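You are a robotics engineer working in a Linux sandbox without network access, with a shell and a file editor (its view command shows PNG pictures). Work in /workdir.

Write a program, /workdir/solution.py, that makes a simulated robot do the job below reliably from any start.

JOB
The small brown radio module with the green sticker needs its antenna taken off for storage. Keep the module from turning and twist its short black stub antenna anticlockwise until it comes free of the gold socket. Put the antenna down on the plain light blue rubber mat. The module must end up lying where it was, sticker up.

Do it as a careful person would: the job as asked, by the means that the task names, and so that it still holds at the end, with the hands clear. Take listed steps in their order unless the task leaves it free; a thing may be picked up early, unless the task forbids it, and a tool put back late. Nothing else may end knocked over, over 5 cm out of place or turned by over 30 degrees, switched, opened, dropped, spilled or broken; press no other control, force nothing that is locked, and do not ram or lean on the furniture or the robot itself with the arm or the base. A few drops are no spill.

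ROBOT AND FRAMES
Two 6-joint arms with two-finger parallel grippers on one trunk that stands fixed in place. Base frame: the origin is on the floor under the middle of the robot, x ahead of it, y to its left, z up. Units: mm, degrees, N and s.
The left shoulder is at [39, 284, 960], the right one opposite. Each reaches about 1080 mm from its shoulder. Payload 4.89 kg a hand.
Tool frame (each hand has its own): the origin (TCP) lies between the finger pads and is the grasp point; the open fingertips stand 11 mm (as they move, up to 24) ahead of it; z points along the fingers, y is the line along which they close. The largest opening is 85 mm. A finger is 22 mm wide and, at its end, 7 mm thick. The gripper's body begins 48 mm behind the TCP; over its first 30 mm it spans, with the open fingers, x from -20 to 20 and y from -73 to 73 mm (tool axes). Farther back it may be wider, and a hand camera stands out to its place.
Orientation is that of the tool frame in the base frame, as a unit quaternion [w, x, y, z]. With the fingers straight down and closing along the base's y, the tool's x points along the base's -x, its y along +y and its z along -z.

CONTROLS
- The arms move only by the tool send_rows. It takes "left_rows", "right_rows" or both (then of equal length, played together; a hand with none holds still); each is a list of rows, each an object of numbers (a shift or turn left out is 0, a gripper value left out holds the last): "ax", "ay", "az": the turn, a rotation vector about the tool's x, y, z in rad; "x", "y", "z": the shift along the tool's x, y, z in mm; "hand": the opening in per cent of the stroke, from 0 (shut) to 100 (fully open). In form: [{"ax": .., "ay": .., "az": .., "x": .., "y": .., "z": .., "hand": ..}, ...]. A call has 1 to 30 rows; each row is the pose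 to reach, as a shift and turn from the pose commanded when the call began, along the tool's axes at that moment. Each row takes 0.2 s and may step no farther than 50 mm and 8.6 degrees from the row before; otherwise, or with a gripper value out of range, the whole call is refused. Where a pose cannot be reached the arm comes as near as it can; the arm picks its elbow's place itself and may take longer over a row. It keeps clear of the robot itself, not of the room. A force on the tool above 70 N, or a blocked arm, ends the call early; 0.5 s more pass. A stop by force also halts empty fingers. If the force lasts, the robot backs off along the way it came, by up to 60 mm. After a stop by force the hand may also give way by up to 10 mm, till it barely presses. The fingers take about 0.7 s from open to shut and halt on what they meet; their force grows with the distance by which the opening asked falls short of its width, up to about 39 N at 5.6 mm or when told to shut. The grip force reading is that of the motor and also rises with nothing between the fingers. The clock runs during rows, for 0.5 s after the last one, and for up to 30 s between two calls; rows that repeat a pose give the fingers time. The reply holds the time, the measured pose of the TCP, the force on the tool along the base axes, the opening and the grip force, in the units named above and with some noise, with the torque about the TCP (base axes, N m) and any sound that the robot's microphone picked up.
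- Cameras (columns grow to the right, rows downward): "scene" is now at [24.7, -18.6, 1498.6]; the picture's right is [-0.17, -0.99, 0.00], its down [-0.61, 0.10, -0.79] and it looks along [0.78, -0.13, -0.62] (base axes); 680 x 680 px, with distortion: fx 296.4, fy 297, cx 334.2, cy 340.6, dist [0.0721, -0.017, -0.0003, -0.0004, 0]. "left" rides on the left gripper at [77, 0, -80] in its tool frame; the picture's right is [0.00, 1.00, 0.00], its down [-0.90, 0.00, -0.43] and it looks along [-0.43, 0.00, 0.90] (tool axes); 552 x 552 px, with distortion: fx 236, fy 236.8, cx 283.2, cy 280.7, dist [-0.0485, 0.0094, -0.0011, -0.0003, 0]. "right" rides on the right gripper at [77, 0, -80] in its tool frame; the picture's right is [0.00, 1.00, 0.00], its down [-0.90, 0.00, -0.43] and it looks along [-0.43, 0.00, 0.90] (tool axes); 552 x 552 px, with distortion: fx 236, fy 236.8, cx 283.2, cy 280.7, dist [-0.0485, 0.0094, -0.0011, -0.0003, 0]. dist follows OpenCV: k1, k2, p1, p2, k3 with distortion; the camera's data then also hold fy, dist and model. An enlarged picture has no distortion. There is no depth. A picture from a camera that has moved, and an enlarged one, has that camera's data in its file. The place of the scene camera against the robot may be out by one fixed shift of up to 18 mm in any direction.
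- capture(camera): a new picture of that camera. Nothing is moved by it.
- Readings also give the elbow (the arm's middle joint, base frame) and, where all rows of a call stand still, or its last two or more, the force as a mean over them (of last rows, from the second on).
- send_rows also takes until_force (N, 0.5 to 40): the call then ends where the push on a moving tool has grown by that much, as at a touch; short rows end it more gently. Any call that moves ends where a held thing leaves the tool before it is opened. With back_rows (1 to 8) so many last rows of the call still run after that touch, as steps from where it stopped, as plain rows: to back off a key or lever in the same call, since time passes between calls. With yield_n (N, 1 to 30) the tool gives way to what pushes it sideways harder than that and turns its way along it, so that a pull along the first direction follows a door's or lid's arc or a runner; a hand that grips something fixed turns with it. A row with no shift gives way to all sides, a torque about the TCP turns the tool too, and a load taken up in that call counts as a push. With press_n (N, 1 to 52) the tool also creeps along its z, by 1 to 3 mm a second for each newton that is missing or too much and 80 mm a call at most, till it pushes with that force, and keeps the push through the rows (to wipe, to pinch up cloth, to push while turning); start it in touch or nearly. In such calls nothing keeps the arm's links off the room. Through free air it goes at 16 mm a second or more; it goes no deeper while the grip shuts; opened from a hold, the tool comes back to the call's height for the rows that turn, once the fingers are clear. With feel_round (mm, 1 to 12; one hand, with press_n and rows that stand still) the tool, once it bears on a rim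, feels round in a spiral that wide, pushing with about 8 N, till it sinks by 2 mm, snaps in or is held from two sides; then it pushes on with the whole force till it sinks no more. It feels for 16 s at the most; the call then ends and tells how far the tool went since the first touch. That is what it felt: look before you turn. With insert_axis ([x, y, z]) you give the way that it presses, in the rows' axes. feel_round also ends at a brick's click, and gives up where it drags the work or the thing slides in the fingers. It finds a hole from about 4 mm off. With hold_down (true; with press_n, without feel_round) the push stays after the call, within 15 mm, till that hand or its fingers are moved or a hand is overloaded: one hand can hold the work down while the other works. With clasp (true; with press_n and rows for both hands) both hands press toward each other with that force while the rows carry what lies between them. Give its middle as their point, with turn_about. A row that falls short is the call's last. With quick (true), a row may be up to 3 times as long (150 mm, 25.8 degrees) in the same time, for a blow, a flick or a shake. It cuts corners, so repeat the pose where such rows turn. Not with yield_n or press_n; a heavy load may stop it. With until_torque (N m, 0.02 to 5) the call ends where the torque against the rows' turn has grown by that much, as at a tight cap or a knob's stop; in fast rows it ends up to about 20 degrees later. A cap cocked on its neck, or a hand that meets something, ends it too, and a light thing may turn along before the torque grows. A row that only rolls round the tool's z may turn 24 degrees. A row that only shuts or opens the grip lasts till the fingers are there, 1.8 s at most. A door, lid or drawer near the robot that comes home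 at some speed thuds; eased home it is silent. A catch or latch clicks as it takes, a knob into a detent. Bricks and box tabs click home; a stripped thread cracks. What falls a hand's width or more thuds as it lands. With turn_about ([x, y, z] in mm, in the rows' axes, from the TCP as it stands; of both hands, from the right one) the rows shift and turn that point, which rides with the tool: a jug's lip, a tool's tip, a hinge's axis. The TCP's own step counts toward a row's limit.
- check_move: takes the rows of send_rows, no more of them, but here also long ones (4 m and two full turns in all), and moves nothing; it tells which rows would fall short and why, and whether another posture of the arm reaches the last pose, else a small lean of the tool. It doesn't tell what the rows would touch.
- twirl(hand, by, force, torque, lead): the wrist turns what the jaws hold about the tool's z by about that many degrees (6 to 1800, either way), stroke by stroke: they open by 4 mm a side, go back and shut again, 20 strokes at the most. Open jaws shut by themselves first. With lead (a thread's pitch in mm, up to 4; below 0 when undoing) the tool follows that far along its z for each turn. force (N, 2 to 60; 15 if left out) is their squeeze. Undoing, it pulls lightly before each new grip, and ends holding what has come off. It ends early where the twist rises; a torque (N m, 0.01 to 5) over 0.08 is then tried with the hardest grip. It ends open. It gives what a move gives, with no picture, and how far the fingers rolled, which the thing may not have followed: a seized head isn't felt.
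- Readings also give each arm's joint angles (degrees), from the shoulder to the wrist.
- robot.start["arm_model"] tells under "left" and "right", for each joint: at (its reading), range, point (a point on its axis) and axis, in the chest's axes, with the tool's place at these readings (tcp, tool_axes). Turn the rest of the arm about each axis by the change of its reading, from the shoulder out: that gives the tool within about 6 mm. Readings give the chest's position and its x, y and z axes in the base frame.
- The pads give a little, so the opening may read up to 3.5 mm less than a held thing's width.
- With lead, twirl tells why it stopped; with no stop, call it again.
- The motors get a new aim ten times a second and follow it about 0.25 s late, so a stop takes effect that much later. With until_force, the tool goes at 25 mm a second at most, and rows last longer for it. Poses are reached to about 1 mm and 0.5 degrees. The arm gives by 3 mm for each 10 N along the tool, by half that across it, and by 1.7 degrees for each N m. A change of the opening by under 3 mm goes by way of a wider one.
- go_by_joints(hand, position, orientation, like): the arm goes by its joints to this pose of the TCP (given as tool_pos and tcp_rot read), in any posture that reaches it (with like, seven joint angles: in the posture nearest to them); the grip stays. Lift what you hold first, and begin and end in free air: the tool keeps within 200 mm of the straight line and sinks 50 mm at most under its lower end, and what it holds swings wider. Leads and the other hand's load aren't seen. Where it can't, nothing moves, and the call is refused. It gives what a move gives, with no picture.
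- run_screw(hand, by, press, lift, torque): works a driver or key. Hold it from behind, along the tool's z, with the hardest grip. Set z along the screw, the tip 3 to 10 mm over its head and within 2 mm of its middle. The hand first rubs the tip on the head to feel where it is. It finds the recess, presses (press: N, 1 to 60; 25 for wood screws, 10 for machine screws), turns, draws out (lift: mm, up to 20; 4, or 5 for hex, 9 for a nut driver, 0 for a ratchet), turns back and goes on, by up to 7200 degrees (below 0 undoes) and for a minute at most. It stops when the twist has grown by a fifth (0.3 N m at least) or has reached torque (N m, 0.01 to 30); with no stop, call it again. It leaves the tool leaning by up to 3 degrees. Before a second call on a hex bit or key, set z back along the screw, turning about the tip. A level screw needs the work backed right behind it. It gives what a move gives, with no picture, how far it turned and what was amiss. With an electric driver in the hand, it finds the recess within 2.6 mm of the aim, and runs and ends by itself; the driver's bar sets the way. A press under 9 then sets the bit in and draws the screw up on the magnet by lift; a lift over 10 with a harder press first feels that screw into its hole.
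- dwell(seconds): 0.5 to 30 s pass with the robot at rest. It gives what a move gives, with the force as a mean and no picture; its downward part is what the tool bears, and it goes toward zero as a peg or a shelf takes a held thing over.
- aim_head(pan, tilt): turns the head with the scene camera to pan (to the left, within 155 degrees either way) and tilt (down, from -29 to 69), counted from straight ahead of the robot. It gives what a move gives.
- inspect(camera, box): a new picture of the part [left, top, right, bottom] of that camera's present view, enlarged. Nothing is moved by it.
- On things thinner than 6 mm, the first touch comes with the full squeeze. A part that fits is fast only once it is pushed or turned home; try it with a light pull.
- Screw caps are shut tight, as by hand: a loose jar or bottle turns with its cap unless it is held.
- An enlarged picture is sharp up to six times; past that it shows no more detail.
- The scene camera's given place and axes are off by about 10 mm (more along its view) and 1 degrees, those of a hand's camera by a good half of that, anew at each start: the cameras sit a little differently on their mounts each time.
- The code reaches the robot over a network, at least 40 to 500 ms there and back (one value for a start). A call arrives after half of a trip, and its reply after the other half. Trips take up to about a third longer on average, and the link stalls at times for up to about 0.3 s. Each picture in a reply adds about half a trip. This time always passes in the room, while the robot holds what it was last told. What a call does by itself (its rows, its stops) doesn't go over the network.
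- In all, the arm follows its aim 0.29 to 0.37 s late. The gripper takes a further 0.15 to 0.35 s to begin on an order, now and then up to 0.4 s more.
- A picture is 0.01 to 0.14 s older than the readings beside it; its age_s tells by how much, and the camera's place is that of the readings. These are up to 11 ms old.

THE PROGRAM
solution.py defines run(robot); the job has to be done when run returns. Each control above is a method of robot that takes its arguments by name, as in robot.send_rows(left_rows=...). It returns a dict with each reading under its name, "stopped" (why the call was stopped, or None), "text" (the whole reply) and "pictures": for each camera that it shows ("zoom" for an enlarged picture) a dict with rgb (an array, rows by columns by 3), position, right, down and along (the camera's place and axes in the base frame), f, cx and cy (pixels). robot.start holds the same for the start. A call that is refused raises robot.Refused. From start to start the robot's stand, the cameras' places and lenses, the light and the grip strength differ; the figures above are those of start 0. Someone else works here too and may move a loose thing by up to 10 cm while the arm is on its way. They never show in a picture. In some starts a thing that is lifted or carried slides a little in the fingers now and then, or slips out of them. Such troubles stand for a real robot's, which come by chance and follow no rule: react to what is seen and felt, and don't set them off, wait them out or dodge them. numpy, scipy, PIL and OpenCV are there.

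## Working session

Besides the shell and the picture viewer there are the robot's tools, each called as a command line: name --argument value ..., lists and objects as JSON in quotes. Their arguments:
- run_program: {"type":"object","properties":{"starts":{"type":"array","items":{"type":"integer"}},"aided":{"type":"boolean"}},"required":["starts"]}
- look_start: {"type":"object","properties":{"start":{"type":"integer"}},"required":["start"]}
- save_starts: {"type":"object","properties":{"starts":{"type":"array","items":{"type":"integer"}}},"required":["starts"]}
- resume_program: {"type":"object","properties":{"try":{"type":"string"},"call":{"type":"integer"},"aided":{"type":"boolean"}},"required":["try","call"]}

Start 0 reads:
time: 0.0
left_tool_pos: [635.5, 198.0, 1061.8]
left_tcp_rot: [0.0, 0.0, 1.0, 0.0]
left_wrist_force: [-0.5, -0.5, -0.3]
left_wrist_torque: [0.0, 0.0, 0.01]
left_width: 85.0
left_finger_force: 0.1
left_joint angles: [8.5, 15.8, 0.0, 83.8, 99.6, 90.0, 8.5]
left_elbow: [173.4, 397.0, 1368.7]
right_tool_pos: [516.4, -217.6, 1032.7]
right_tcp_rot: [0.0, 0.0, 1.0, 0.0]
right_wrist_force: [0.3, -0.1, 0.2]
right_wrist_torque: [0.04, 0.02, -0.03]
right_width: 85.1
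right_finger_force: 0.1
right_joint angles: [8.3, 0.7, 0.0, 105.7, 106.3, 90.0, 8.3]
right_elbow: [63.0, -413.0, 1385.6]
chest position: [0.0, 0.1, 959.9]
chest axes: [[1.0, -0.0002, 0.0], [0.0002, 1.0, 0.0], [0.0, 0.0, 1.0]]
head pan, tilt: [-9.5, 38.1]
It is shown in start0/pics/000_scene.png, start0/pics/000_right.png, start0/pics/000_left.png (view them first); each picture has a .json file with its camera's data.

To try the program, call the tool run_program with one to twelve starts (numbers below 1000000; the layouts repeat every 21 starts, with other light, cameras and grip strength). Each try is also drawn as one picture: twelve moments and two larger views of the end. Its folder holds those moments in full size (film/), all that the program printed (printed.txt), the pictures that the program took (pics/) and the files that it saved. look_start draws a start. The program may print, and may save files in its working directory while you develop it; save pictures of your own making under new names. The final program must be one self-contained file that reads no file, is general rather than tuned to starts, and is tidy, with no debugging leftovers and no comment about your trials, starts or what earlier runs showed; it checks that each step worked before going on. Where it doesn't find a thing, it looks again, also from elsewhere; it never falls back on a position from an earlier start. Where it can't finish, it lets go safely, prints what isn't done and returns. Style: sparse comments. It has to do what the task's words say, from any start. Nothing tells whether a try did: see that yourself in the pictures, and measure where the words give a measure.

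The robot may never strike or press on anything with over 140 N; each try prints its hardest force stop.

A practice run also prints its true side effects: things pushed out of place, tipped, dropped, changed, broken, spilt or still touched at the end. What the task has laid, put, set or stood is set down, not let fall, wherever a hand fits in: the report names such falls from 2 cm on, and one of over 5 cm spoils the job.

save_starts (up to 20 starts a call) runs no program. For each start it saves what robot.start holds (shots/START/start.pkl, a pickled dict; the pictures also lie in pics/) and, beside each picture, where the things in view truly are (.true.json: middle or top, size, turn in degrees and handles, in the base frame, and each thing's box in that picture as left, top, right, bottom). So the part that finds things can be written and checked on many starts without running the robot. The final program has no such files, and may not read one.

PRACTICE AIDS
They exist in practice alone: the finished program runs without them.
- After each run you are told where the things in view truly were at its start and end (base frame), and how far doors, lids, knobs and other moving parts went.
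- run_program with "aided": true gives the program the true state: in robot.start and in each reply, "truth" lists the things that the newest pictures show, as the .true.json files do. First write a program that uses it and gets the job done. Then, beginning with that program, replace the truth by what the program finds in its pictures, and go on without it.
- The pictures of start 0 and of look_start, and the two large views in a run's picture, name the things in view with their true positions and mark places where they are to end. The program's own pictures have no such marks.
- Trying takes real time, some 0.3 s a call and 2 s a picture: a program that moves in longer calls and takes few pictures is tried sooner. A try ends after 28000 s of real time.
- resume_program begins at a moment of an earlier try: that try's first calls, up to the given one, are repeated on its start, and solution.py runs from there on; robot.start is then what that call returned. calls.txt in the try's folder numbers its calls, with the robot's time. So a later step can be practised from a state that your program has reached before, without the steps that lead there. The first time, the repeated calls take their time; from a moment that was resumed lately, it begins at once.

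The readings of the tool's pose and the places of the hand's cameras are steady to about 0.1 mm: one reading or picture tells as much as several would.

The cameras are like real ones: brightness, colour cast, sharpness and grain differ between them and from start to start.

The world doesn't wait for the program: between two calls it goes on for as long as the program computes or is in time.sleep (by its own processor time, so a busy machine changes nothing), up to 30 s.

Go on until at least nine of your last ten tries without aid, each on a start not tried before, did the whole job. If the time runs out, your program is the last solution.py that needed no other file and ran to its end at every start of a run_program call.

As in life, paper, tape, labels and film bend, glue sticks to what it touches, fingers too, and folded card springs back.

```bash
cd /workdir; ls -laR . | head -50; cat start0/pics/*.json; nproc; python3 -c "import cv2, scipy, numpy; print(cv2.__version__, scipy.__version__, numpy.__version__)"
```

```text
.:
total 16
drwxr-xr-x  4 agent agent 4096 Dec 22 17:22 .
drwxr-xr-x 22 root  root  4096 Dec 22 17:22 ..
drwxr-xr-x  2 agent agent 4096 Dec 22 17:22 pics
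drwxr-xr-x  3 agent agent 4096 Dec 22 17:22 start0

./pics:
total 8
drwxr-xr-x 2 agent agent 4096 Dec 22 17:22 .
drwxr-xr-x 4 agent agent 4096 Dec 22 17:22 ..

./start0:
total 12
drwxr-xr-x 3 agent agent 4096 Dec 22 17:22 .
drwxr-xr-x 4 agent agent 4096 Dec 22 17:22 ..
drwxr-xr-x 2 agent agent 4096 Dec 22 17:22 pics

./start0/pics:
total 1272
drwxr-xr-x 2 agent agent   4096 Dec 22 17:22 .
drwxr-xr-x 3 agent agent   4096 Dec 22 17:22 ..
-rw-r--r-- 1 agent agent    269 Jan  1  1970 000_left.json
-rw-r--r-- 1 agent agent 358516 Jan  1  1970 000_left.png
-rw-r--r-- 1 agent agent    275 Jan  1  1970 000_right.json
-rw-r--r-- 1 agent agent 361832 Jan  1  1970 000_right.png
-rw-r--r-- 1 agent agent    274 Jan  1  1970 000_scene.json
-rw-r--r-- 1 agent agent 555433 Jan  1  1970 000_scene.png
{"position": [557.9, 196.9, 1140.9], "right": [0.0004, 1.0, 0.0001], "down": [0.903, -0.0004, 0.4296], "along": [0.4296, -0.0, -0.903], "f": 236.0, "cx": 283.2, "cy": 280.7, "fy": 236.8, "dist": [-0.0485, 0.0094, -0.0011, -0.0003, 0], "model": "radial", "age_s": 0.017}{"position": [439.4, -216.9, 1112.7], "right": [-0.0001, 1.0, 0.0006], "down": [0.9029, -0.0001, 0.4297], "along": [0.4297, 0.0006, -0.9029], "f": 236.0, "cx": 283.2, "cy": 280.7, "fy": 236.8, "dist": [-0.0485, 0.0094, -0.0011, -0.0003, 0], "model": "radial", "age_s": 0.035}{"position": [24.7, -18.6, 1498.6], "right": [-0.1657, -0.9862, 0.0], "down": [-0.609, 0.1023, -0.7865], "along": [0.7757, -0.1303, -0.6175], "f": 296.4, "cx": 334.2, "cy": 340.6, "fy": 297.0, "dist": [0.0721, -0.017, -0.0003, -0.0004, 0], "model": "radial", "age_s": 0.047}2
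4.12.0 1.16.1 2.3.5
```

View /workdir/start0/pics/000_scene.png

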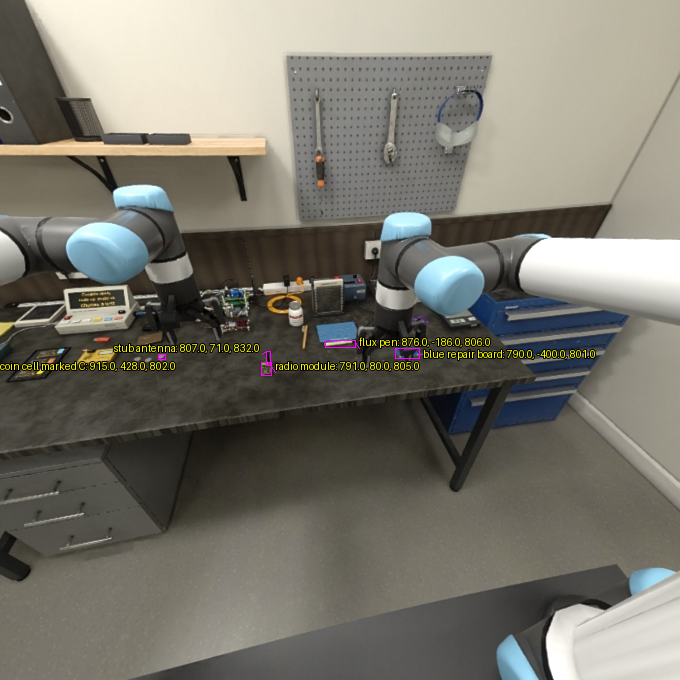

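View /workdir/start0/pics/000_right.png

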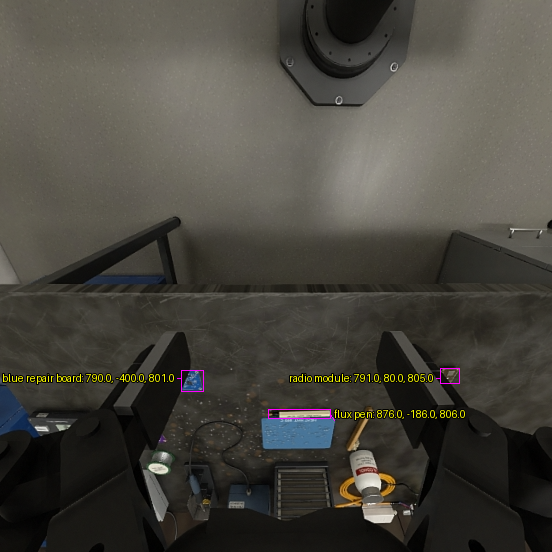

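View /workdir/start0/pics/000_left.png

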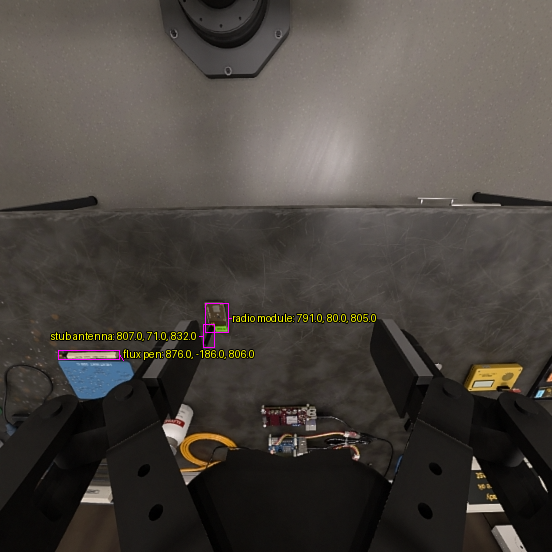

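save_starts --starts '[0,1,2,3,4,5,6,7,8,9,10,11,12,13,14,15,16,17,18,19]'

```text
shots/0: start.pkl, pics/000_scene.true.json, pics/000_right.true.json, pics/000_left.true.json
shots/1: start.pkl, pics/000_scene.true.json, pics/000_right.true.json, pics/000_left.true.json
shots/2: start.pkl, pics/000_scene.true.json, pics/000_right.true.json, pics/000_left.true.json
shots/3: start.pkl, pics/000_scene.true.json, pics/000_right.true.json, pics/000_left.true.json
shots/4: start.pkl, pics/000_scene.true.json, pics/000_right.true.json, pics/000_left.true.json
shots/5: start.pkl, pics/000_scene.true.json, pics/000_right.true.json, pics/000_left.true.json
shots/6: start.pkl, pics/000_scene.true.json, pics/000_right.true.json, pics/000_left.true.json
shots/7: start.pkl, pics/000_scene.true.json, pics/000_right.true.json, pics/000_left.true.json
shots/8: start.pkl, pics/000_scene.true.json, pics/000_right.true.json, pics/000_left.true.json
shots/9: start.pkl, pics/000_scene.true.json, pics/000_right.true.json, pics/000_left.true.json
shots/10: start.pkl, pics/000_scene.true.json, pics/000_right.true.json, pics/000_left.true.json
shots/11: start.pkl, pics/000_scene.true.json, pics/000_right.true.json, pics/000_left.true.json
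shots/12: start.pkl, pics/000_scene.true.json, pics/000_right.true.json, pics/000_left.true.json
shots/13: start.pkl, pics/000_scene.true.json, pics/000_right.true.json, pics/000_left.true.json
shots/14: start.pkl, pics/000_scene.true.json, pics/000_right.true.json, pics/000_left.true.json
shots/15: start.pkl, pics/000_scene.true.json, pics/000_right.true.json, pics/000_left.true.json
shots/16: start.pkl, pics/000_scene.true.json, pics/000_right.true.json, pics/000_left.true.json
shots/17: start.pkl, pics/000_scene.true.json, pics/000_right.true.json, pics/000_left.true.json
shots/18: start.pkl, pics/000_scene.true.json, pics/000_right.true.json, pics/000_left.true.json
shots/19: start.pkl, pics/000_scene.true.json, pics/000_right.true.json, pics/000_left.true.json
```

```bash
cd /workdir; ls -R shots/0; cat shots/0/pics/*.true.json; python3 -c "
import pickle
d=pickle.load(open('shots/0/start.pkl','rb'))
for k,v in d.items():
    if k=='pictures':
        for c,p in v.items(): print(c,{a:(b if a!='rgb' else b.shape) for a,b in p.items()})
    else: print(k,repr(v))
"
```

```text
shots/0:
pics
start.pkl

shots/0/pics:
000_left.json
000_left.png
000_left.true.json
000_right.json
000_right.png
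000_right.true.json
000_scene.json
000_scene.png
000_scene.true.json
{"time_s": 0.0, "things": [{"name": "radio module", "centre": [791.0, 80.0, 805.0], "size": [66.0, 31.0, 9.0], "yaw": 0.0, "tilt": 7, "foot_top_z": [796.0, 813.0], "box": [205, 303, 228, 332]}, {"name": "stub antenna", "centre": [807.0, 71.0, 832.0], "size": [8.0, 8.0, 49.0], "yaw": 0.0, "tilt": 7, "foot_top_z": [807.0, 857.0], "box": [203, 324, 214, 347]}, {"name": "blue repair board", "centre": [790.0, -400.0, 801.0], "size": [70.0, 50.0, 3.0], "yaw": -90.0, "tilt": 0, "foot_top_z": [800.0, 803.0]}, {"name": "flux pen", "centre": [876.0, -186.0, 806.0], "size": [121.0, 13.0, 11.0], "yaw": -88.0, "tilt": 0, "foot_top_z": [800.0, 811.0], "box": [58, 350, 119, 359]}, {"name": "coin cell marked C", "centre": [915.0, 428.0, 802.0], "size": [20.0, 20.0, 3.0], "yaw": 30.0, "tilt": 0, "foot_top_z": [800.0, 803.0]}]}{"time_s": 0.0, "things": [{"name": "radio module", "centre": [791.0, 80.0, 805.0], "size": [66.0, 31.0, 9.0], "yaw": 0.0, "tilt": 7, "foot_top_z": [796.0, 813.0], "box": [440, 368, 459, 383]}, {"name": "stub antenna", "centre": [807.0, 71.0, 832.0], "size": [8.0, 8.0, 49.0], "yaw": 0.0, "tilt": 7, "foot_top_z": [807.0, 857.0]}, {"name": "blue repair board", "centre": [790.0, -400.0, 801.0], "size": [70.0, 50.0, 3.0], "yaw": -90.0, "tilt": 0, "foot_top_z": [800.0, 803.0], "box": [181, 370, 203, 391]}, {"name": "flux pen", "centre": [876.0, -186.0, 806.0], "size": [121.0, 13.0, 11.0], "yaw": -88.0, "tilt": 0, "foot_top_z": [800.0, 811.0], "box": [268, 409, 330, 418]}, {"name": "coin cell marked C", "centre": [915.0, 428.0, 802.0], "size": [20.0, 20.0, 3.0], "yaw": 30.0, "tilt": 0, "foot_top_z": [800.0, 803.0]}]}{"time_s": 0.0, "things": [{"name": "radio module", "centre": [791.0, 80.0, 805.0], "size":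 [66.0, 31.0, 9.0], "yaw": 0.0, "tilt": 7, "foot_top_z": [796.0, 813.0], "box": [261, 362, 271, 375]}, {"name": "stub antenna", "centre": [807.0, 71.0, 832.0], "size": [8.0, 8.0, 49.0], "yaw": 0.0, "tilt": 7, "foot_top_z": [807.0, 857.0], "box": [266, 351, 270, 365]}, {"name": "blue repair board", "centre": [790.0, -400.0, 801.0], "size": [70.0, 50.0, 3.0], "yaw": -90.0, "tilt": 0, "foot_top_z": [800.0, 803.0], "box": [395, 348, 419, 358]}, {"name": "flux pen", "centre": [876.0, -186.0, 806.0], "size": [121.0, 13.0, 11.0], "yaw": -88.0, "tilt": 0, "foot_top_z": [800.0, 811.0], "box": [325, 340, 355, 347]}, {"name": "coin cell marked C", "centre": [915.0, 428.0, 802.0], "size": [20.0, 20.0, 3.0], "yaw": 30.0, "tilt": 0, "foot_top_z": [800.0, 803.0], "box": [158, 354, 165, 359]}]}stopped None
text 'time: 0.0\nleft_tool_pos: [635.5, 198.0, 1061.8]\nleft_tcp_rot: [0.0, 0.0, 1.0, 0.0]\nleft_wrist_force: [-0.5, -0.5, -0.3]\nleft_wrist_torque: [0.0, 0.0, 0.01]\nleft_width: 85.0\nleft_finger_force: 0.1\nleft_joint angles: [8.5, 15.8, 0.0, 83.8, 99.6, 90.0, 8.5]\nleft_elbow: [173.4, 397.0, 1368.7]\nright_tool_pos: [516.4, -217.6, 1032.7]\nright_tcp_rot: [0.0, 0.0, 1.0, 0.0]\nright_wrist_force: [0.3, -0.1, 0.2]\nright_wrist_torque: [0.04, 0.02, -0.03]\nright_width: 85.1\nright_finger_force: 0.1\nright_joint angles: [8.3, 0.7, 0.0, 105.7, 106.3, 90.0, 8.3]\nright_elbow: [63.0, -413.0, 1385.6]\nchest position: [0.0, 0.1, 959.9]\nchest axes: [[1.0, -0.0002, 0.0], [0.0002, 1.0, 0.0], [0.0, 0.0, 1.0]]\nhead pan, tilt: [-9.5, 38.1]'
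time 0.0
left_tool_pos [635.5, 198.0, 1061.8]
left_tcp_rot [0.0, 0.0, 1.0, 0.0]
left_wrist_force [-0.5, -0.5, -0.3]
left_wrist_torque [0.0, 0.0, 0.01]
left_width 85.0
left_finger_force 0.1
left_joint angles [8.5, 15.8, 0.0, 83.8, 99.6, 90.0, 8.5]
left_elbow [173.4, 397.0, 1368.7]
right_tool_pos [516.4, -217.6, 1032.7]
right_tcp_rot [0.0, 0.0, 1.0, 0.0]
right_wrist_force [0.3, -0.1, 0.2]
right_wrist_torque [0.04, 0.02, -0.03]
right_width 85.1
right_finger_force 0.1
right_joint angles [8.3, 0.7, 0.0, 105.7, 106.3, 90.0, 8.3]
right_elbow [63.0, -413.0, 1385.6]
chest position [0.0, 0.1, 959.9]
chest axes [[1.0, -0.0002, 0.0], [0.0002, 1.0, 0.0], [0.0, 0.0, 1.0]]
head pan, tilt [-9.5, 38.1]
scene {'position': array([  24.7,  -18.6, 1498.6]), 'right': array([-0.1657, -0.9862,  0.    ]), 'down': array([-0.609 ,  0.1023, -0.7865]), 'along': array([ 0.7757, -0.1303, -0.6175]), 'f': 296.4, 'cx': 334.2, 'cy': 340.6, 'fy': 297.0, 'dist': array([ 0.0721, -0.017 , -0.0003, -0.0004,  0.    ]), 'model': 'radial', 'age_s': 0.047, 'rgb': (680, 680, 3)}
right {'position': array([ 439.4, -216.9, 1112.7]), 'right': array([-1.e-04,  1.e+00,  6.e-04]), 'down': array([ 9.029e-01, -1.000e-04,  4.297e-01]), 'along': array([ 4.297e-01,  6.000e-04, -9.029e-01]), 'f': 236.0, 'cx': 283.2, 'cy': 280.7, 'fy': 236.8, 'dist': array([-0.0485,  0.0094, -0.0011, -0.0003,  0.    ]), 'model': 'radial', 'age_s': 0.035, 'rgb': (552, 552, 3)}
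left {'position': array([ 557.9,  196.9, 1140.9]), 'right': array([4.e-04, 1.e+00, 1.e-04]), 'down': array([ 9.030e-01, -4.000e-04,  4.296e-01]), 'along': array([ 0.4296, -0.    , -0.903 ]), 'f': 236.0, 'cx': 283.2, 'cy': 280.7, 'fy': 236.8, 'dist': array([-0.0485,  0.0094, -0.0011, -0.0003,  0.    ]), 'model': 'radial', 'age_s': 0.017, 'rgb': (552, 552, 3)}
arm_model {'left': {'at': [8.55, 15.76, 0.0, 83.81, 99.57, 90.0, 8.53], 'range': [[-170.0, 170.0], [-95.0, 112.0], [0.0, 0.0], [2.0, 164.0], [-66.0, 273.0], [-170.0, 170.0], [-175.0, 175.0]], 'point': [[60.0, 420.0, 0.0], [39.5, 283.5, 0.0], [39.5, 283.5, 0.0], [173.1, 395.9, 409.0], [555.3, 338.5, 343.9], [536.5, 212.9, 343.9], [635.4, 198.0, 243.9]], 'axis': [[0.0, 0.0, -1.0], [0.1486, 0.9889, 0.0], [0.0, 0.0, 0.0], [0.1486, 0.9889, 0.0], [-0.1486, -0.9889, 0.0], [0.9889, -0.1486, 0.0], [0.0, 0.0001, 1.0]], 'slides': [False, False, False, False, False, False, False], 'tcp': [635.4, 198.0, 101.8], 'tool_axes': [[-1.0, 0.0002, 0.0], [0.0002, 1.0, -0.0001], [0.0, -0.0001, -1.0]]}, 'right': {'at': [8.33, 0.65, 0.0, 105.68, 106.33, 89.99, 8.35], 'range': [[-170.0, 170.0], [-95.0, 112.0], [0.0, 0.0], [2.0, 164.0], [-66.0, 273.0], [-170.0, 170.0], [-175.0, 175.0]], 'point': [[60.0, -420.0, 0.0], [40.0, -283.5, 0.0], [40.0, -283.5, 0.0], [63.8, -412.4, 425.0], [436.0, -357.9, 314.8], [417.6, -232.2, 314.8], [516.5, -217.7, 214.8]], 'axis': [[0.0, 0.0, 1.0], [-0.1449, 0.9894, 0.0], [0.0, 0.0, 0.0], [-0.1449, 0.9894, 0.0], [0.1449, -0.9894, 0.0], [-0.9894, -0.1449, -0.0001], [0.0001, 0.0002, -1.0]], 'slides': [False, False, False, False, False, False, False], 'tcp': [516.5, -217.6, 72.7], 'tool_axes': [[-1.0, 0.0003, -0.0001], [0.0003, 1.0, 0.0002], [0.0001, 0.0002, -1.0]]}}
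```

save_starts --starts '[20]'

```text
shots/20: start.pkl, pics/000_scene.true.json, pics/000_right.true.json, pics/000_left.true.json
```

```bash
cd /workdir; python3 -c "
import pickle,json
for s in range(21):
    d=pickle.load(open(f'shots/{s}/start.pkl','rb'))
    T={}
    for c in ['scene','left','right']:
        for t in json.load(open(f'shots/{s}/pics/000_{c}.true.json'))['things']:
            T[t['name']]=t
    print(s,d['left_tool_pos'],d['right_tool_pos'],d['head pan, tilt'],d['chest position'], d['pictures']['scene']['f'], d['pictures']['left']['f'])
    for n,t in T.items():
        if 'radio' in n or 'antenna' in n or 'mat' in n: print('    ',n,t['centre'],t['size'],t['yaw'],t['tilt'],t['foot_top_z'])
    print('      others',[(n,t['centre']) for n,t in T.items() if not('radio' in n or 'antenna' in n)])
"
```

```text
0 [635.5, 198.0, 1061.8] [516.4, -217.6, 1032.7] [-9.5, 38.1] [0.0, 0.1, 959.9] 296.4 236.0
     radio module [791.0, 80.0, 805.0] [66.0, 31.0, 9.0] 0.0 7 [796.0, 813.0]
     stub antenna [807.0, 71.0, 832.0] [8.0, 8.0, 49.0] 0.0 7 [807.0, 857.0]
      others [('blue repair board', [790.0, -400.0, 801.0]), ('flux pen', [876.0, -186.0, 806.0]), ('coin cell marked C', [915.0, 428.0, 802.0])]
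1 [727.5, 306.0, 985.6] [667.2, -269.5, 1003.4] [16.0, 50.6] [0.0, -0.1, 960.0] 251.4 236.0
     radio module [741.0, 180.0, 805.0] [66.0, 31.0, 9.0] 0.0 7 [796.0, 813.0]
     stub antenna [757.0, 171.0, 832.0] [8.0, 8.0, 49.0] 0.0 7 [807.0, 857.0]
     dark red radio development board [998.0, 304.0, 808.0] [61.0, 116.0, 16.0] 2.0 0 [800.0, 815.0]
     blue heat mat [900.0, -85.0, 801.0] [150.0, 110.0, 2.0] -90.0 0 [800.0, 802.0]
      others [('blue repair board', [740.0, -300.0, 801.0]), ('flux pen', [826.0, -86.0, 806.0]), ('coin cell marked C', [865.0, 528.0, 802.0]), ('mini USB plug', [996.0, 374.0, 811.0]), ('coin cell marked B', [853.0, 564.0, 802.0]), ('soldering iron cord', [957.0, -253.0, 807.0]), ('purple pasted board', [915.0, -410.0, 801.0]), ('blue heat mat', [900.0, -85.0, 801.0]), ('flux brush', [881.0, 46.0, 806.0]), ('coin cell marked A', [865.0, 600.0, 802.0]), ('alcohol dispenser', [990.0, 65.0, 842.0]), ('three-wire serial plug', [1077.0, 272.0, 816.0]), ('black USB lead', [1047.0, 455.0, 818.0])]
2 [567.2, 197.5, 1056.0] [657.8, -352.0, 999.8] [-13.3, 41.2] [0.0, -0.1, 960.0] 277.6 236.0
     radio module [791.0, 130.0, 805.0] [66.0, 31.0, 9.0] 0.0 7 [796.0, 813.0]
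     stub antenna [807.0, 121.0, 832.0] [8.0, 8.0, 49.0] 0.0 7 [807.0, 857.0]
     blue heat mat [950.0, -135.0, 801.0] [150.0, 110.0, 2.0] -90.0 0 [800.0, 802.0]
      others [('blue repair board', [790.0, -350.0, 801.0]), ('flux pen', [876.0, -135.0, 806.0]), ('purple pasted board', [965.0, -460.0, 801.0]), ('soldering iron cord', [1008.0, -303.0, 807.0]), ('blue heat mat', [950.0, -135.0, 801.0]), ('TARE key', [911.0, -653.0, 822.0]), ('solder reel', [1045.0, -445.0, 813.0]), ('parts scale', [965.0, -615.0, 811.0])]
3 [531.2, 178.8, 986.0] [507.6, -237.3, 1080.3] [4.6, 45.4] [-0.0, -0.1, 960.1] 302.8 236.0
     radio module [791.0, 80.0, 805.0] [66.0, 31.0, 9.0] 0.0 7 [796.0, 813.0]
     stub antenna [807.0, 71.0, 832.0] [8.0, 8.0, 49.0] 0.0 7 [807.0, 857.0]
      others [('blue repair board', [790.0, -400.0, 801.0])]
4 [623.1, 374.5, 1042.6] [651.7, -180.9, 1030.0] [0.9, 47.2] [-0.1, -0.2, 960.1] 285.4 236.0
     radio module [741.0, 180.0, 805.0] [66.0, 31.0, 9.0] 0.0 7 [796.0, 813.0]
     stub antenna [757.0, 171.0, 832.0] [8.0, 8.0, 49.0] 0.0 7 [807.0, 857.0]
     blue heat mat [900.0, -85.0, 801.0] [150.0, 110.0, 2.0] -90.0 0 [800.0, 802.0]
     dark red radio development board [998.0, 304.0, 808.0] [61.0, 116.0, 16.0] 2.0 0 [800.0, 815.0]
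      others [('blue repair board', [740.0, -300.0, 801.0]), ('flux pen', [826.0, -86.0, 806.0]), ('blue heat mat', [900.0, -85.0, 801.0]), ('soldering iron cord', [957.0, -253.0, 807.0]), ('flux brush', [881.0, 46.0, 806.0]), ('coin cell marked A', [865.0, 600.0, 802.0]), ('purple pasted board', [915.0, -410.0, 801.0]), ('clogged fume filter', [1029.0, -72.0, 882.0]), ('mini USB plug', [996.0, 374.0, 811.0]), ('fume fan', [1050.0, -72.0, 869.0])]
5 [620.1, 341.5, 1051.2] [526.1, -192.7, 1042.4] [5.0, 41.8] [-0.0, 0.0, 959.9] 323.6 236.0
     radio module [791.0, 130.0, 805.0] [66.0, 31.0, 9.0] 0.0 7 [796.0, 813.0]
     stub antenna [807.0, 121.0, 832.0] [8.0, 8.0, 49.0] 0.0 7 [807.0, 857.0]
      others [('blue repair board', [790.0, -350.0, 801.0]), ('coin cell marked C', [915.0, 478.0, 802.0]), ('coin cell marked B', [903.0, 514.0, 802.0]), ('flux pen', [876.0, -136.0, 806.0]), ('coin cell marked A', [915.0, 550.0, 802.0])]
6 [542.1, 142.4, 1020.3] [532.0, -310.4, 1007.8] [2.5, 38.1] [-0.1, -0.0, 960.1] 276.3 236.0
     radio module [791.0, 80.0, 805.0] [66.0, 31.0, 9.0] 0.0 7 [796.0, 813.0]
     stub antenna [807.0, 71.0, 832.0] [8.0, 8.0, 49.0] 0.0 7 [807.0, 857.0]
      others [('blue repair board', [790.0, -400.0, 801.0]), ('flux pen', [876.0, -185.0, 806.0])]
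7 [511.0, 230.1, 1024.2] [655.2, -273.4, 1083.9] [4.9, 39.7] [0.1, 0.1, 960.0] 281.2 236.0
     radio module [741.0, 180.0, 805.0] [66.0, 31.0, 9.0] 0.0 7 [796.0, 813.0]
     stub antenna [757.0, 171.0, 832.0] [8.0, 8.0, 49.0] 0.0 7 [807.0, 857.0]
     blue heat mat [900.0, -85.0, 801.0] [150.0, 110.0, 2.0] -90.0 0 [800.0, 802.0]
      others [('blue repair board', [740.0, -300.0, 801.0]), ('flux pen', [826.0, -86.0, 806.0]), ('purple pasted board', [915.0, -410.0, 801.0]), ('soldering iron cord', [957.0, -253.0, 807.0]), ('blue heat mat', [900.0, -85.0, 801.0])]
8 [552.1, 230.2, 1008.9] [603.4, -249.0, 1062.7] [-9.5, 43.0] [-0.1, -0.1, 960.0] 300.3 236.0
     radio module [791.0, 130.0, 805.0] [66.0, 31.0, 9.0] 0.0 7 [796.0, 813.0]
     stub antenna [807.0, 121.0, 832.0] [8.0, 8.0, 49.0] 0.0 7 [807.0, 857.0]
     blue heat mat [950.0, -135.0, 801.0] [150.0, 110.0, 2.0] -90.0 0 [800.0, 802.0]
      others [('blue repair board', [790.0, -350.0, 801.0]), ('flux pen', [876.0, -136.0, 806.0]), ('blue heat mat', [950.0, -135.0, 801.0])]
9 [530.3, 181.6, 1076.9] [653.4, -389.1, 1037.4] [-14.6, 51.3] [0.1, -0.1, 960.0] 252.0 236.0
     radio module [791.0, 80.0, 805.0] [66.0, 31.0, 9.0] 0.0 7 [796.0, 813.0]
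     stub antenna [807.0, 71.0, 832.0] [8.0, 8.0, 49.0] 0.0 7 [807.0, 857.0]
     blue heat mat [950.0, -185.0, 801.0] [150.0, 110.0, 2.0] -90.0 0 [800.0, 802.0]
      others [('blue repair board', [790.0, -400.0, 801.0]), ('flux pen', [876.0, -186.0, 806.0]), ('purple pasted board', [965.0, -510.0, 801.0]), ('soldering iron cord', [1007.0, -353.0, 807.0]), ('blue heat mat', [950.0, -185.0, 801.0])]
10 [643.5, 272.6, 1071.5] [639.2, -204.0, 1056.2] [7.5, 36.0] [0.1, 0.0, 960.0] 299.3 236.0
     radio module [741.0, 180.0, 805.0] [66.0, 31.0, 9.0] 0.0 7 [796.0, 813.0]
     stub antenna [757.0, 171.0, 832.0] [8.0, 8.0, 49.0] 0.0 7 [807.0, 857.0]
     blue heat mat [900.0, -85.0, 801.0] [150.0, 110.0, 2.0] -90.0 0 [800.0, 802.0]
     dark red radio development board [998.0, 304.0, 808.0] [61.0, 116.0, 16.0] 2.0 0 [800.0, 815.0]
      others [('blue repair board', [740.0, -300.0, 801.0]), ('flux pen', [826.0, -86.0, 806.0]), ('blue heat mat', [900.0, -85.0, 801.0]), ('soldering iron cord', [957.0, -253.0, 807.0]), ('purple pasted board', [915.0, -410.0, 801.0]), ('flux brush', [881.0, 46.0, 806.0]), ('coin cell marked C', [865.0, 528.0, 802.0]), ('clogged fume filter', [1029.0, -72.0, 882.0]), ('coin cell marked B', [853.0, 564.0, 802.0])]
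11 [694.6, 321.5, 1035.8] [626.9, -324.9, 1029.0] [8.7, 30.5] [-0.1, -0.0, 959.9] 279.8 236.0
     radio module [791.0, 130.0, 805.0] [66.0, 31.0, 9.0] 0.0 7 [796.0, 813.0]
     stub antenna [807.0, 121.0, 832.0] [8.0, 8.0, 49.0] 0.0 7 [807.0, 857.0]
     dark red radio development board [1048.0, 254.0, 808.0] [61.0, 116.0, 16.0] 2.0 0 [800.0, 815.0]
     blue heat mat [950.0, -135.0, 801.0] [150.0, 110.0, 2.0] -90.0 0 [800.0, 802.0]
      others [('blue repair board', [790.0, -350.0, 801.0]), ('flux pen', [876.0, -136.0, 806.0]), ('mini USB plug', [1046.0, 324.0, 811.0]), ('purple pasted board', [965.0, -460.0, 801.0]), ('blue heat mat', [950.0, -135.0, 801.0]), ('soldering iron cord', [1007.0, -303.0, 807.0])]
12 [541.4, 144.7, 1085.0] [537.2, -275.1, 1061.7] [-2.1, 31.2] [-0.1, 0.2, 959.9] 335.3 236.0
     radio module [791.0, 80.0, 805.0] [66.0, 31.0, 9.0] 0.0 7 [796.0, 813.0]
     stub antenna [807.0, 71.0, 832.0] [8.0, 8.0, 49.0] 0.0 7 [807.0, 857.0]
      others [('blue repair board', [790.0, -400.0, 801.0]), ('flux pen', [876.0, -186.0, 806.0])]
13 [705.9, 321.4, 988.2] [528.9, -185.5, 1017.8] [13.5, 42.3] [-0.2, 0.2, 959.9] 274.1 236.0
     radio module [741.0, 180.0, 805.0] [66.0, 31.0, 9.0] 0.0 7 [796.0, 813.0]
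     stub antenna [757.0, 171.0, 832.0] [8.0, 8.0, 49.0] 0.0 7 [807.0, 857.0]
     dark red radio development board [998.0, 304.0, 808.0] [61.0, 116.0, 16.0] 2.0 0 [800.0, 815.0]
      others [('coin cell marked C', [865.0, 528.0, 802.0]), ('blue repair board', [740.0, -300.0, 801.0]), ('coin cell marked B', [853.0, 564.0, 802.0]), ('mini USB plug', [996.0, 374.0, 811.0]), ('coin cell marked A', [865.0, 600.0, 802.0]), ('flux pen', [826.0, -86.0, 806.0]), ('flux brush', [881.0, 46.0, 806.0]), ('black USB lead', [1047.0, 455.0, 818.0]), ('alcohol dispenser', [990.0, 65.0, 842.0]), ('red computer serial wire', [1074.0, 345.0, 806.0]), ('white computer serial wire', [1076.0, 345.0, 806.0]), ('yellow computer serial wire', [1077.0, 345.0, 807.0]), ('bronze pocket drive', [970.0, 590.0, 804.0])]
14 [642.9, 237.3, 1086.0] [533.0, -173.4, 1090.4] [12.6, 35.4] [0.1, -0.1, 959.9] 291.3 236.0
     radio module [791.0, 130.0, 805.0] [66.0, 31.0, 9.0] 0.0 7 [796.0, 813.0]
     stub antenna [807.0, 121.0, 832.0] [8.0, 8.0, 49.0] 0.0 7 [807.0, 857.0]
      others [('blue repair board', [790.0, -350.0, 801.0]), ('flux pen', [876.0, -136.0, 806.0])]
15 [590.8, 220.4, 1092.1] [605.6, -266.4, 1046.7] [12.1, 44.9] [-0.0, 0.1, 960.0] 255.5 236.0
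     radio module [791.0, 130.0, 805.0] [66.0, 31.0, 9.0] 0.0 7 [796.0, 813.0]
     stub antenna [807.0, 121.0, 832.0] [8.0, 8.0, 49.0] 0.0 7 [807.0, 857.0]
     blue heat mat [950.0, -135.0, 801.0] [150.0, 110.0, 2.0] -90.0 0 [800.0, 802.0]
      others [('blue repair board', [790.0, -350.0, 801.0]), ('flux pen', [876.0, -136.0, 806.0]), ('blue heat mat', [950.0, -135.0, 801.0])]
16 [648.4, 251.2, 1070.0] [714.9, -345.1, 1022.9] [5.2, 34.8] [-0.1, 0.1, 959.9] 309.7 236.0
     radio module [791.0, 130.0, 805.0] [66.0, 31.0, 9.0] 0.0 7 [796.0, 813.0]
     stub antenna [807.0, 121.0, 832.0] [8.0, 8.0, 49.0] 0.0 7 [807.0, 857.0]
     blue heat mat [950.0, -135.0, 801.0] [150.0, 110.0, 2.0] -90.0 0 [800.0, 802.0]
      others [('blue repair board', [790.0, -350.0, 801.0]), ('flux pen', [876.0, -136.0, 806.0]), ('purple pasted board', [965.0, -460.0, 801.0]), ('soldering iron cord', [1007.0, -303.0, 807.0]), ('blue heat mat', [950.0, -135.0, 801.0]), ('solder reel', [1045.0, -445.0, 813.0]), ('TARE key', [911.0, -653.0, 822.0]), ('parts scale', [965.0, -615.0, 811.0]), ('clogged fume filter', [1079.0, -122.0, 882.0])]
17 [639.5, 246.1, 1084.2] [556.4, -272.8, 1046.4] [9.5, 30.9] [-0.1, -0.3, 960.0] 274.6 236.0
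     radio module [791.0, 130.0, 805.0] [66.0, 31.0, 9.0] 0.0 7 [796.0, 813.0]
     stub antenna [807.0, 121.0, 832.0] [8.0, 8.0, 49.0] 0.0 7 [807.0, 857.0]
      others [('blue repair board', [790.0, -350.0, 801.0]), ('flux pen', [876.0, -136.0, 806.0])]
18 [553.9, 278.0, 1001.7] [513.7, -224.7, 1088.0] [11.9, 41.3] [0.1, -0.0, 960.0] 294.1 236.0
     radio module [791.0, 130.0, 805.0] [66.0, 31.0, 9.0] 0.0 7 [796.0, 813.0]
     stub antenna [807.0, 121.0, 832.0] [8.0, 8.0, 49.0] 0.0 7 [807.0, 857.0]
      others [('blue repair board', [790.0, -350.0, 801.0])]
19 [667.1, 291.4, 1005.5] [567.0, -218.2, 1059.1] [10.9, 28.7] [-0.0, -0.0, 959.9] 262.7 236.0
     radio module [791.0, 130.0, 805.0] [66.0, 31.0, 9.0] 0.0 7 [796.0, 813.0]
     stub antenna [807.0, 121.0, 832.0] [8.0, 8.0, 49.0] 0.0 7 [807.0, 857.0]
     dark red radio development board [1048.0, 254.0, 808.0] [61.0, 116.0, 16.0] 2.0 0 [800.0, 815.0]
      others [('blue repair board', [790.0, -350.0, 801.0]), ('flux pen', [876.0, -136.0, 806.0]), ('coin cell marked A', [915.0, 550.0, 802.0]), ('mini USB plug', [1046.0, 324.0, 811.0])]
20 [635.4, 278.0, 1003.4] [536.0, -164.4, 994.1] [16.4, 45.2] [0.0, -0.2, 959.9] 258.6 236.0
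     radio module [791.0, 130.0, 805.0] [66.0, 31.0, 9.0] 0.0 7 [796.0, 813.0]
     stub antenna [807.0, 121.0, 832.0] [8.0, 8.0, 49.0] 0.0 7 [807.0, 857.0]
      others [('blue repair board', [790.0, -350.0, 801.0]), ('flux pen', [876.0, -136.0, 806.0])]
```

```bash
cd /workdir; python3 -c "
from PIL import Image
for name,c,n in [('scene','scene',680)]:
  for k in range(0,21,6):
    W=Image.new('RGB',(3*n,2*n))
    for i,s in enumerate(range(k,min(k+6,21))):
        W.paste(Image.open(f'shots/{s}/pics/000_{c}.png'),((i%3)*n,(i//3)*n))
    W.save(f'pics/m_{name}_{k}.png')
"
```

```text
(no output)
```

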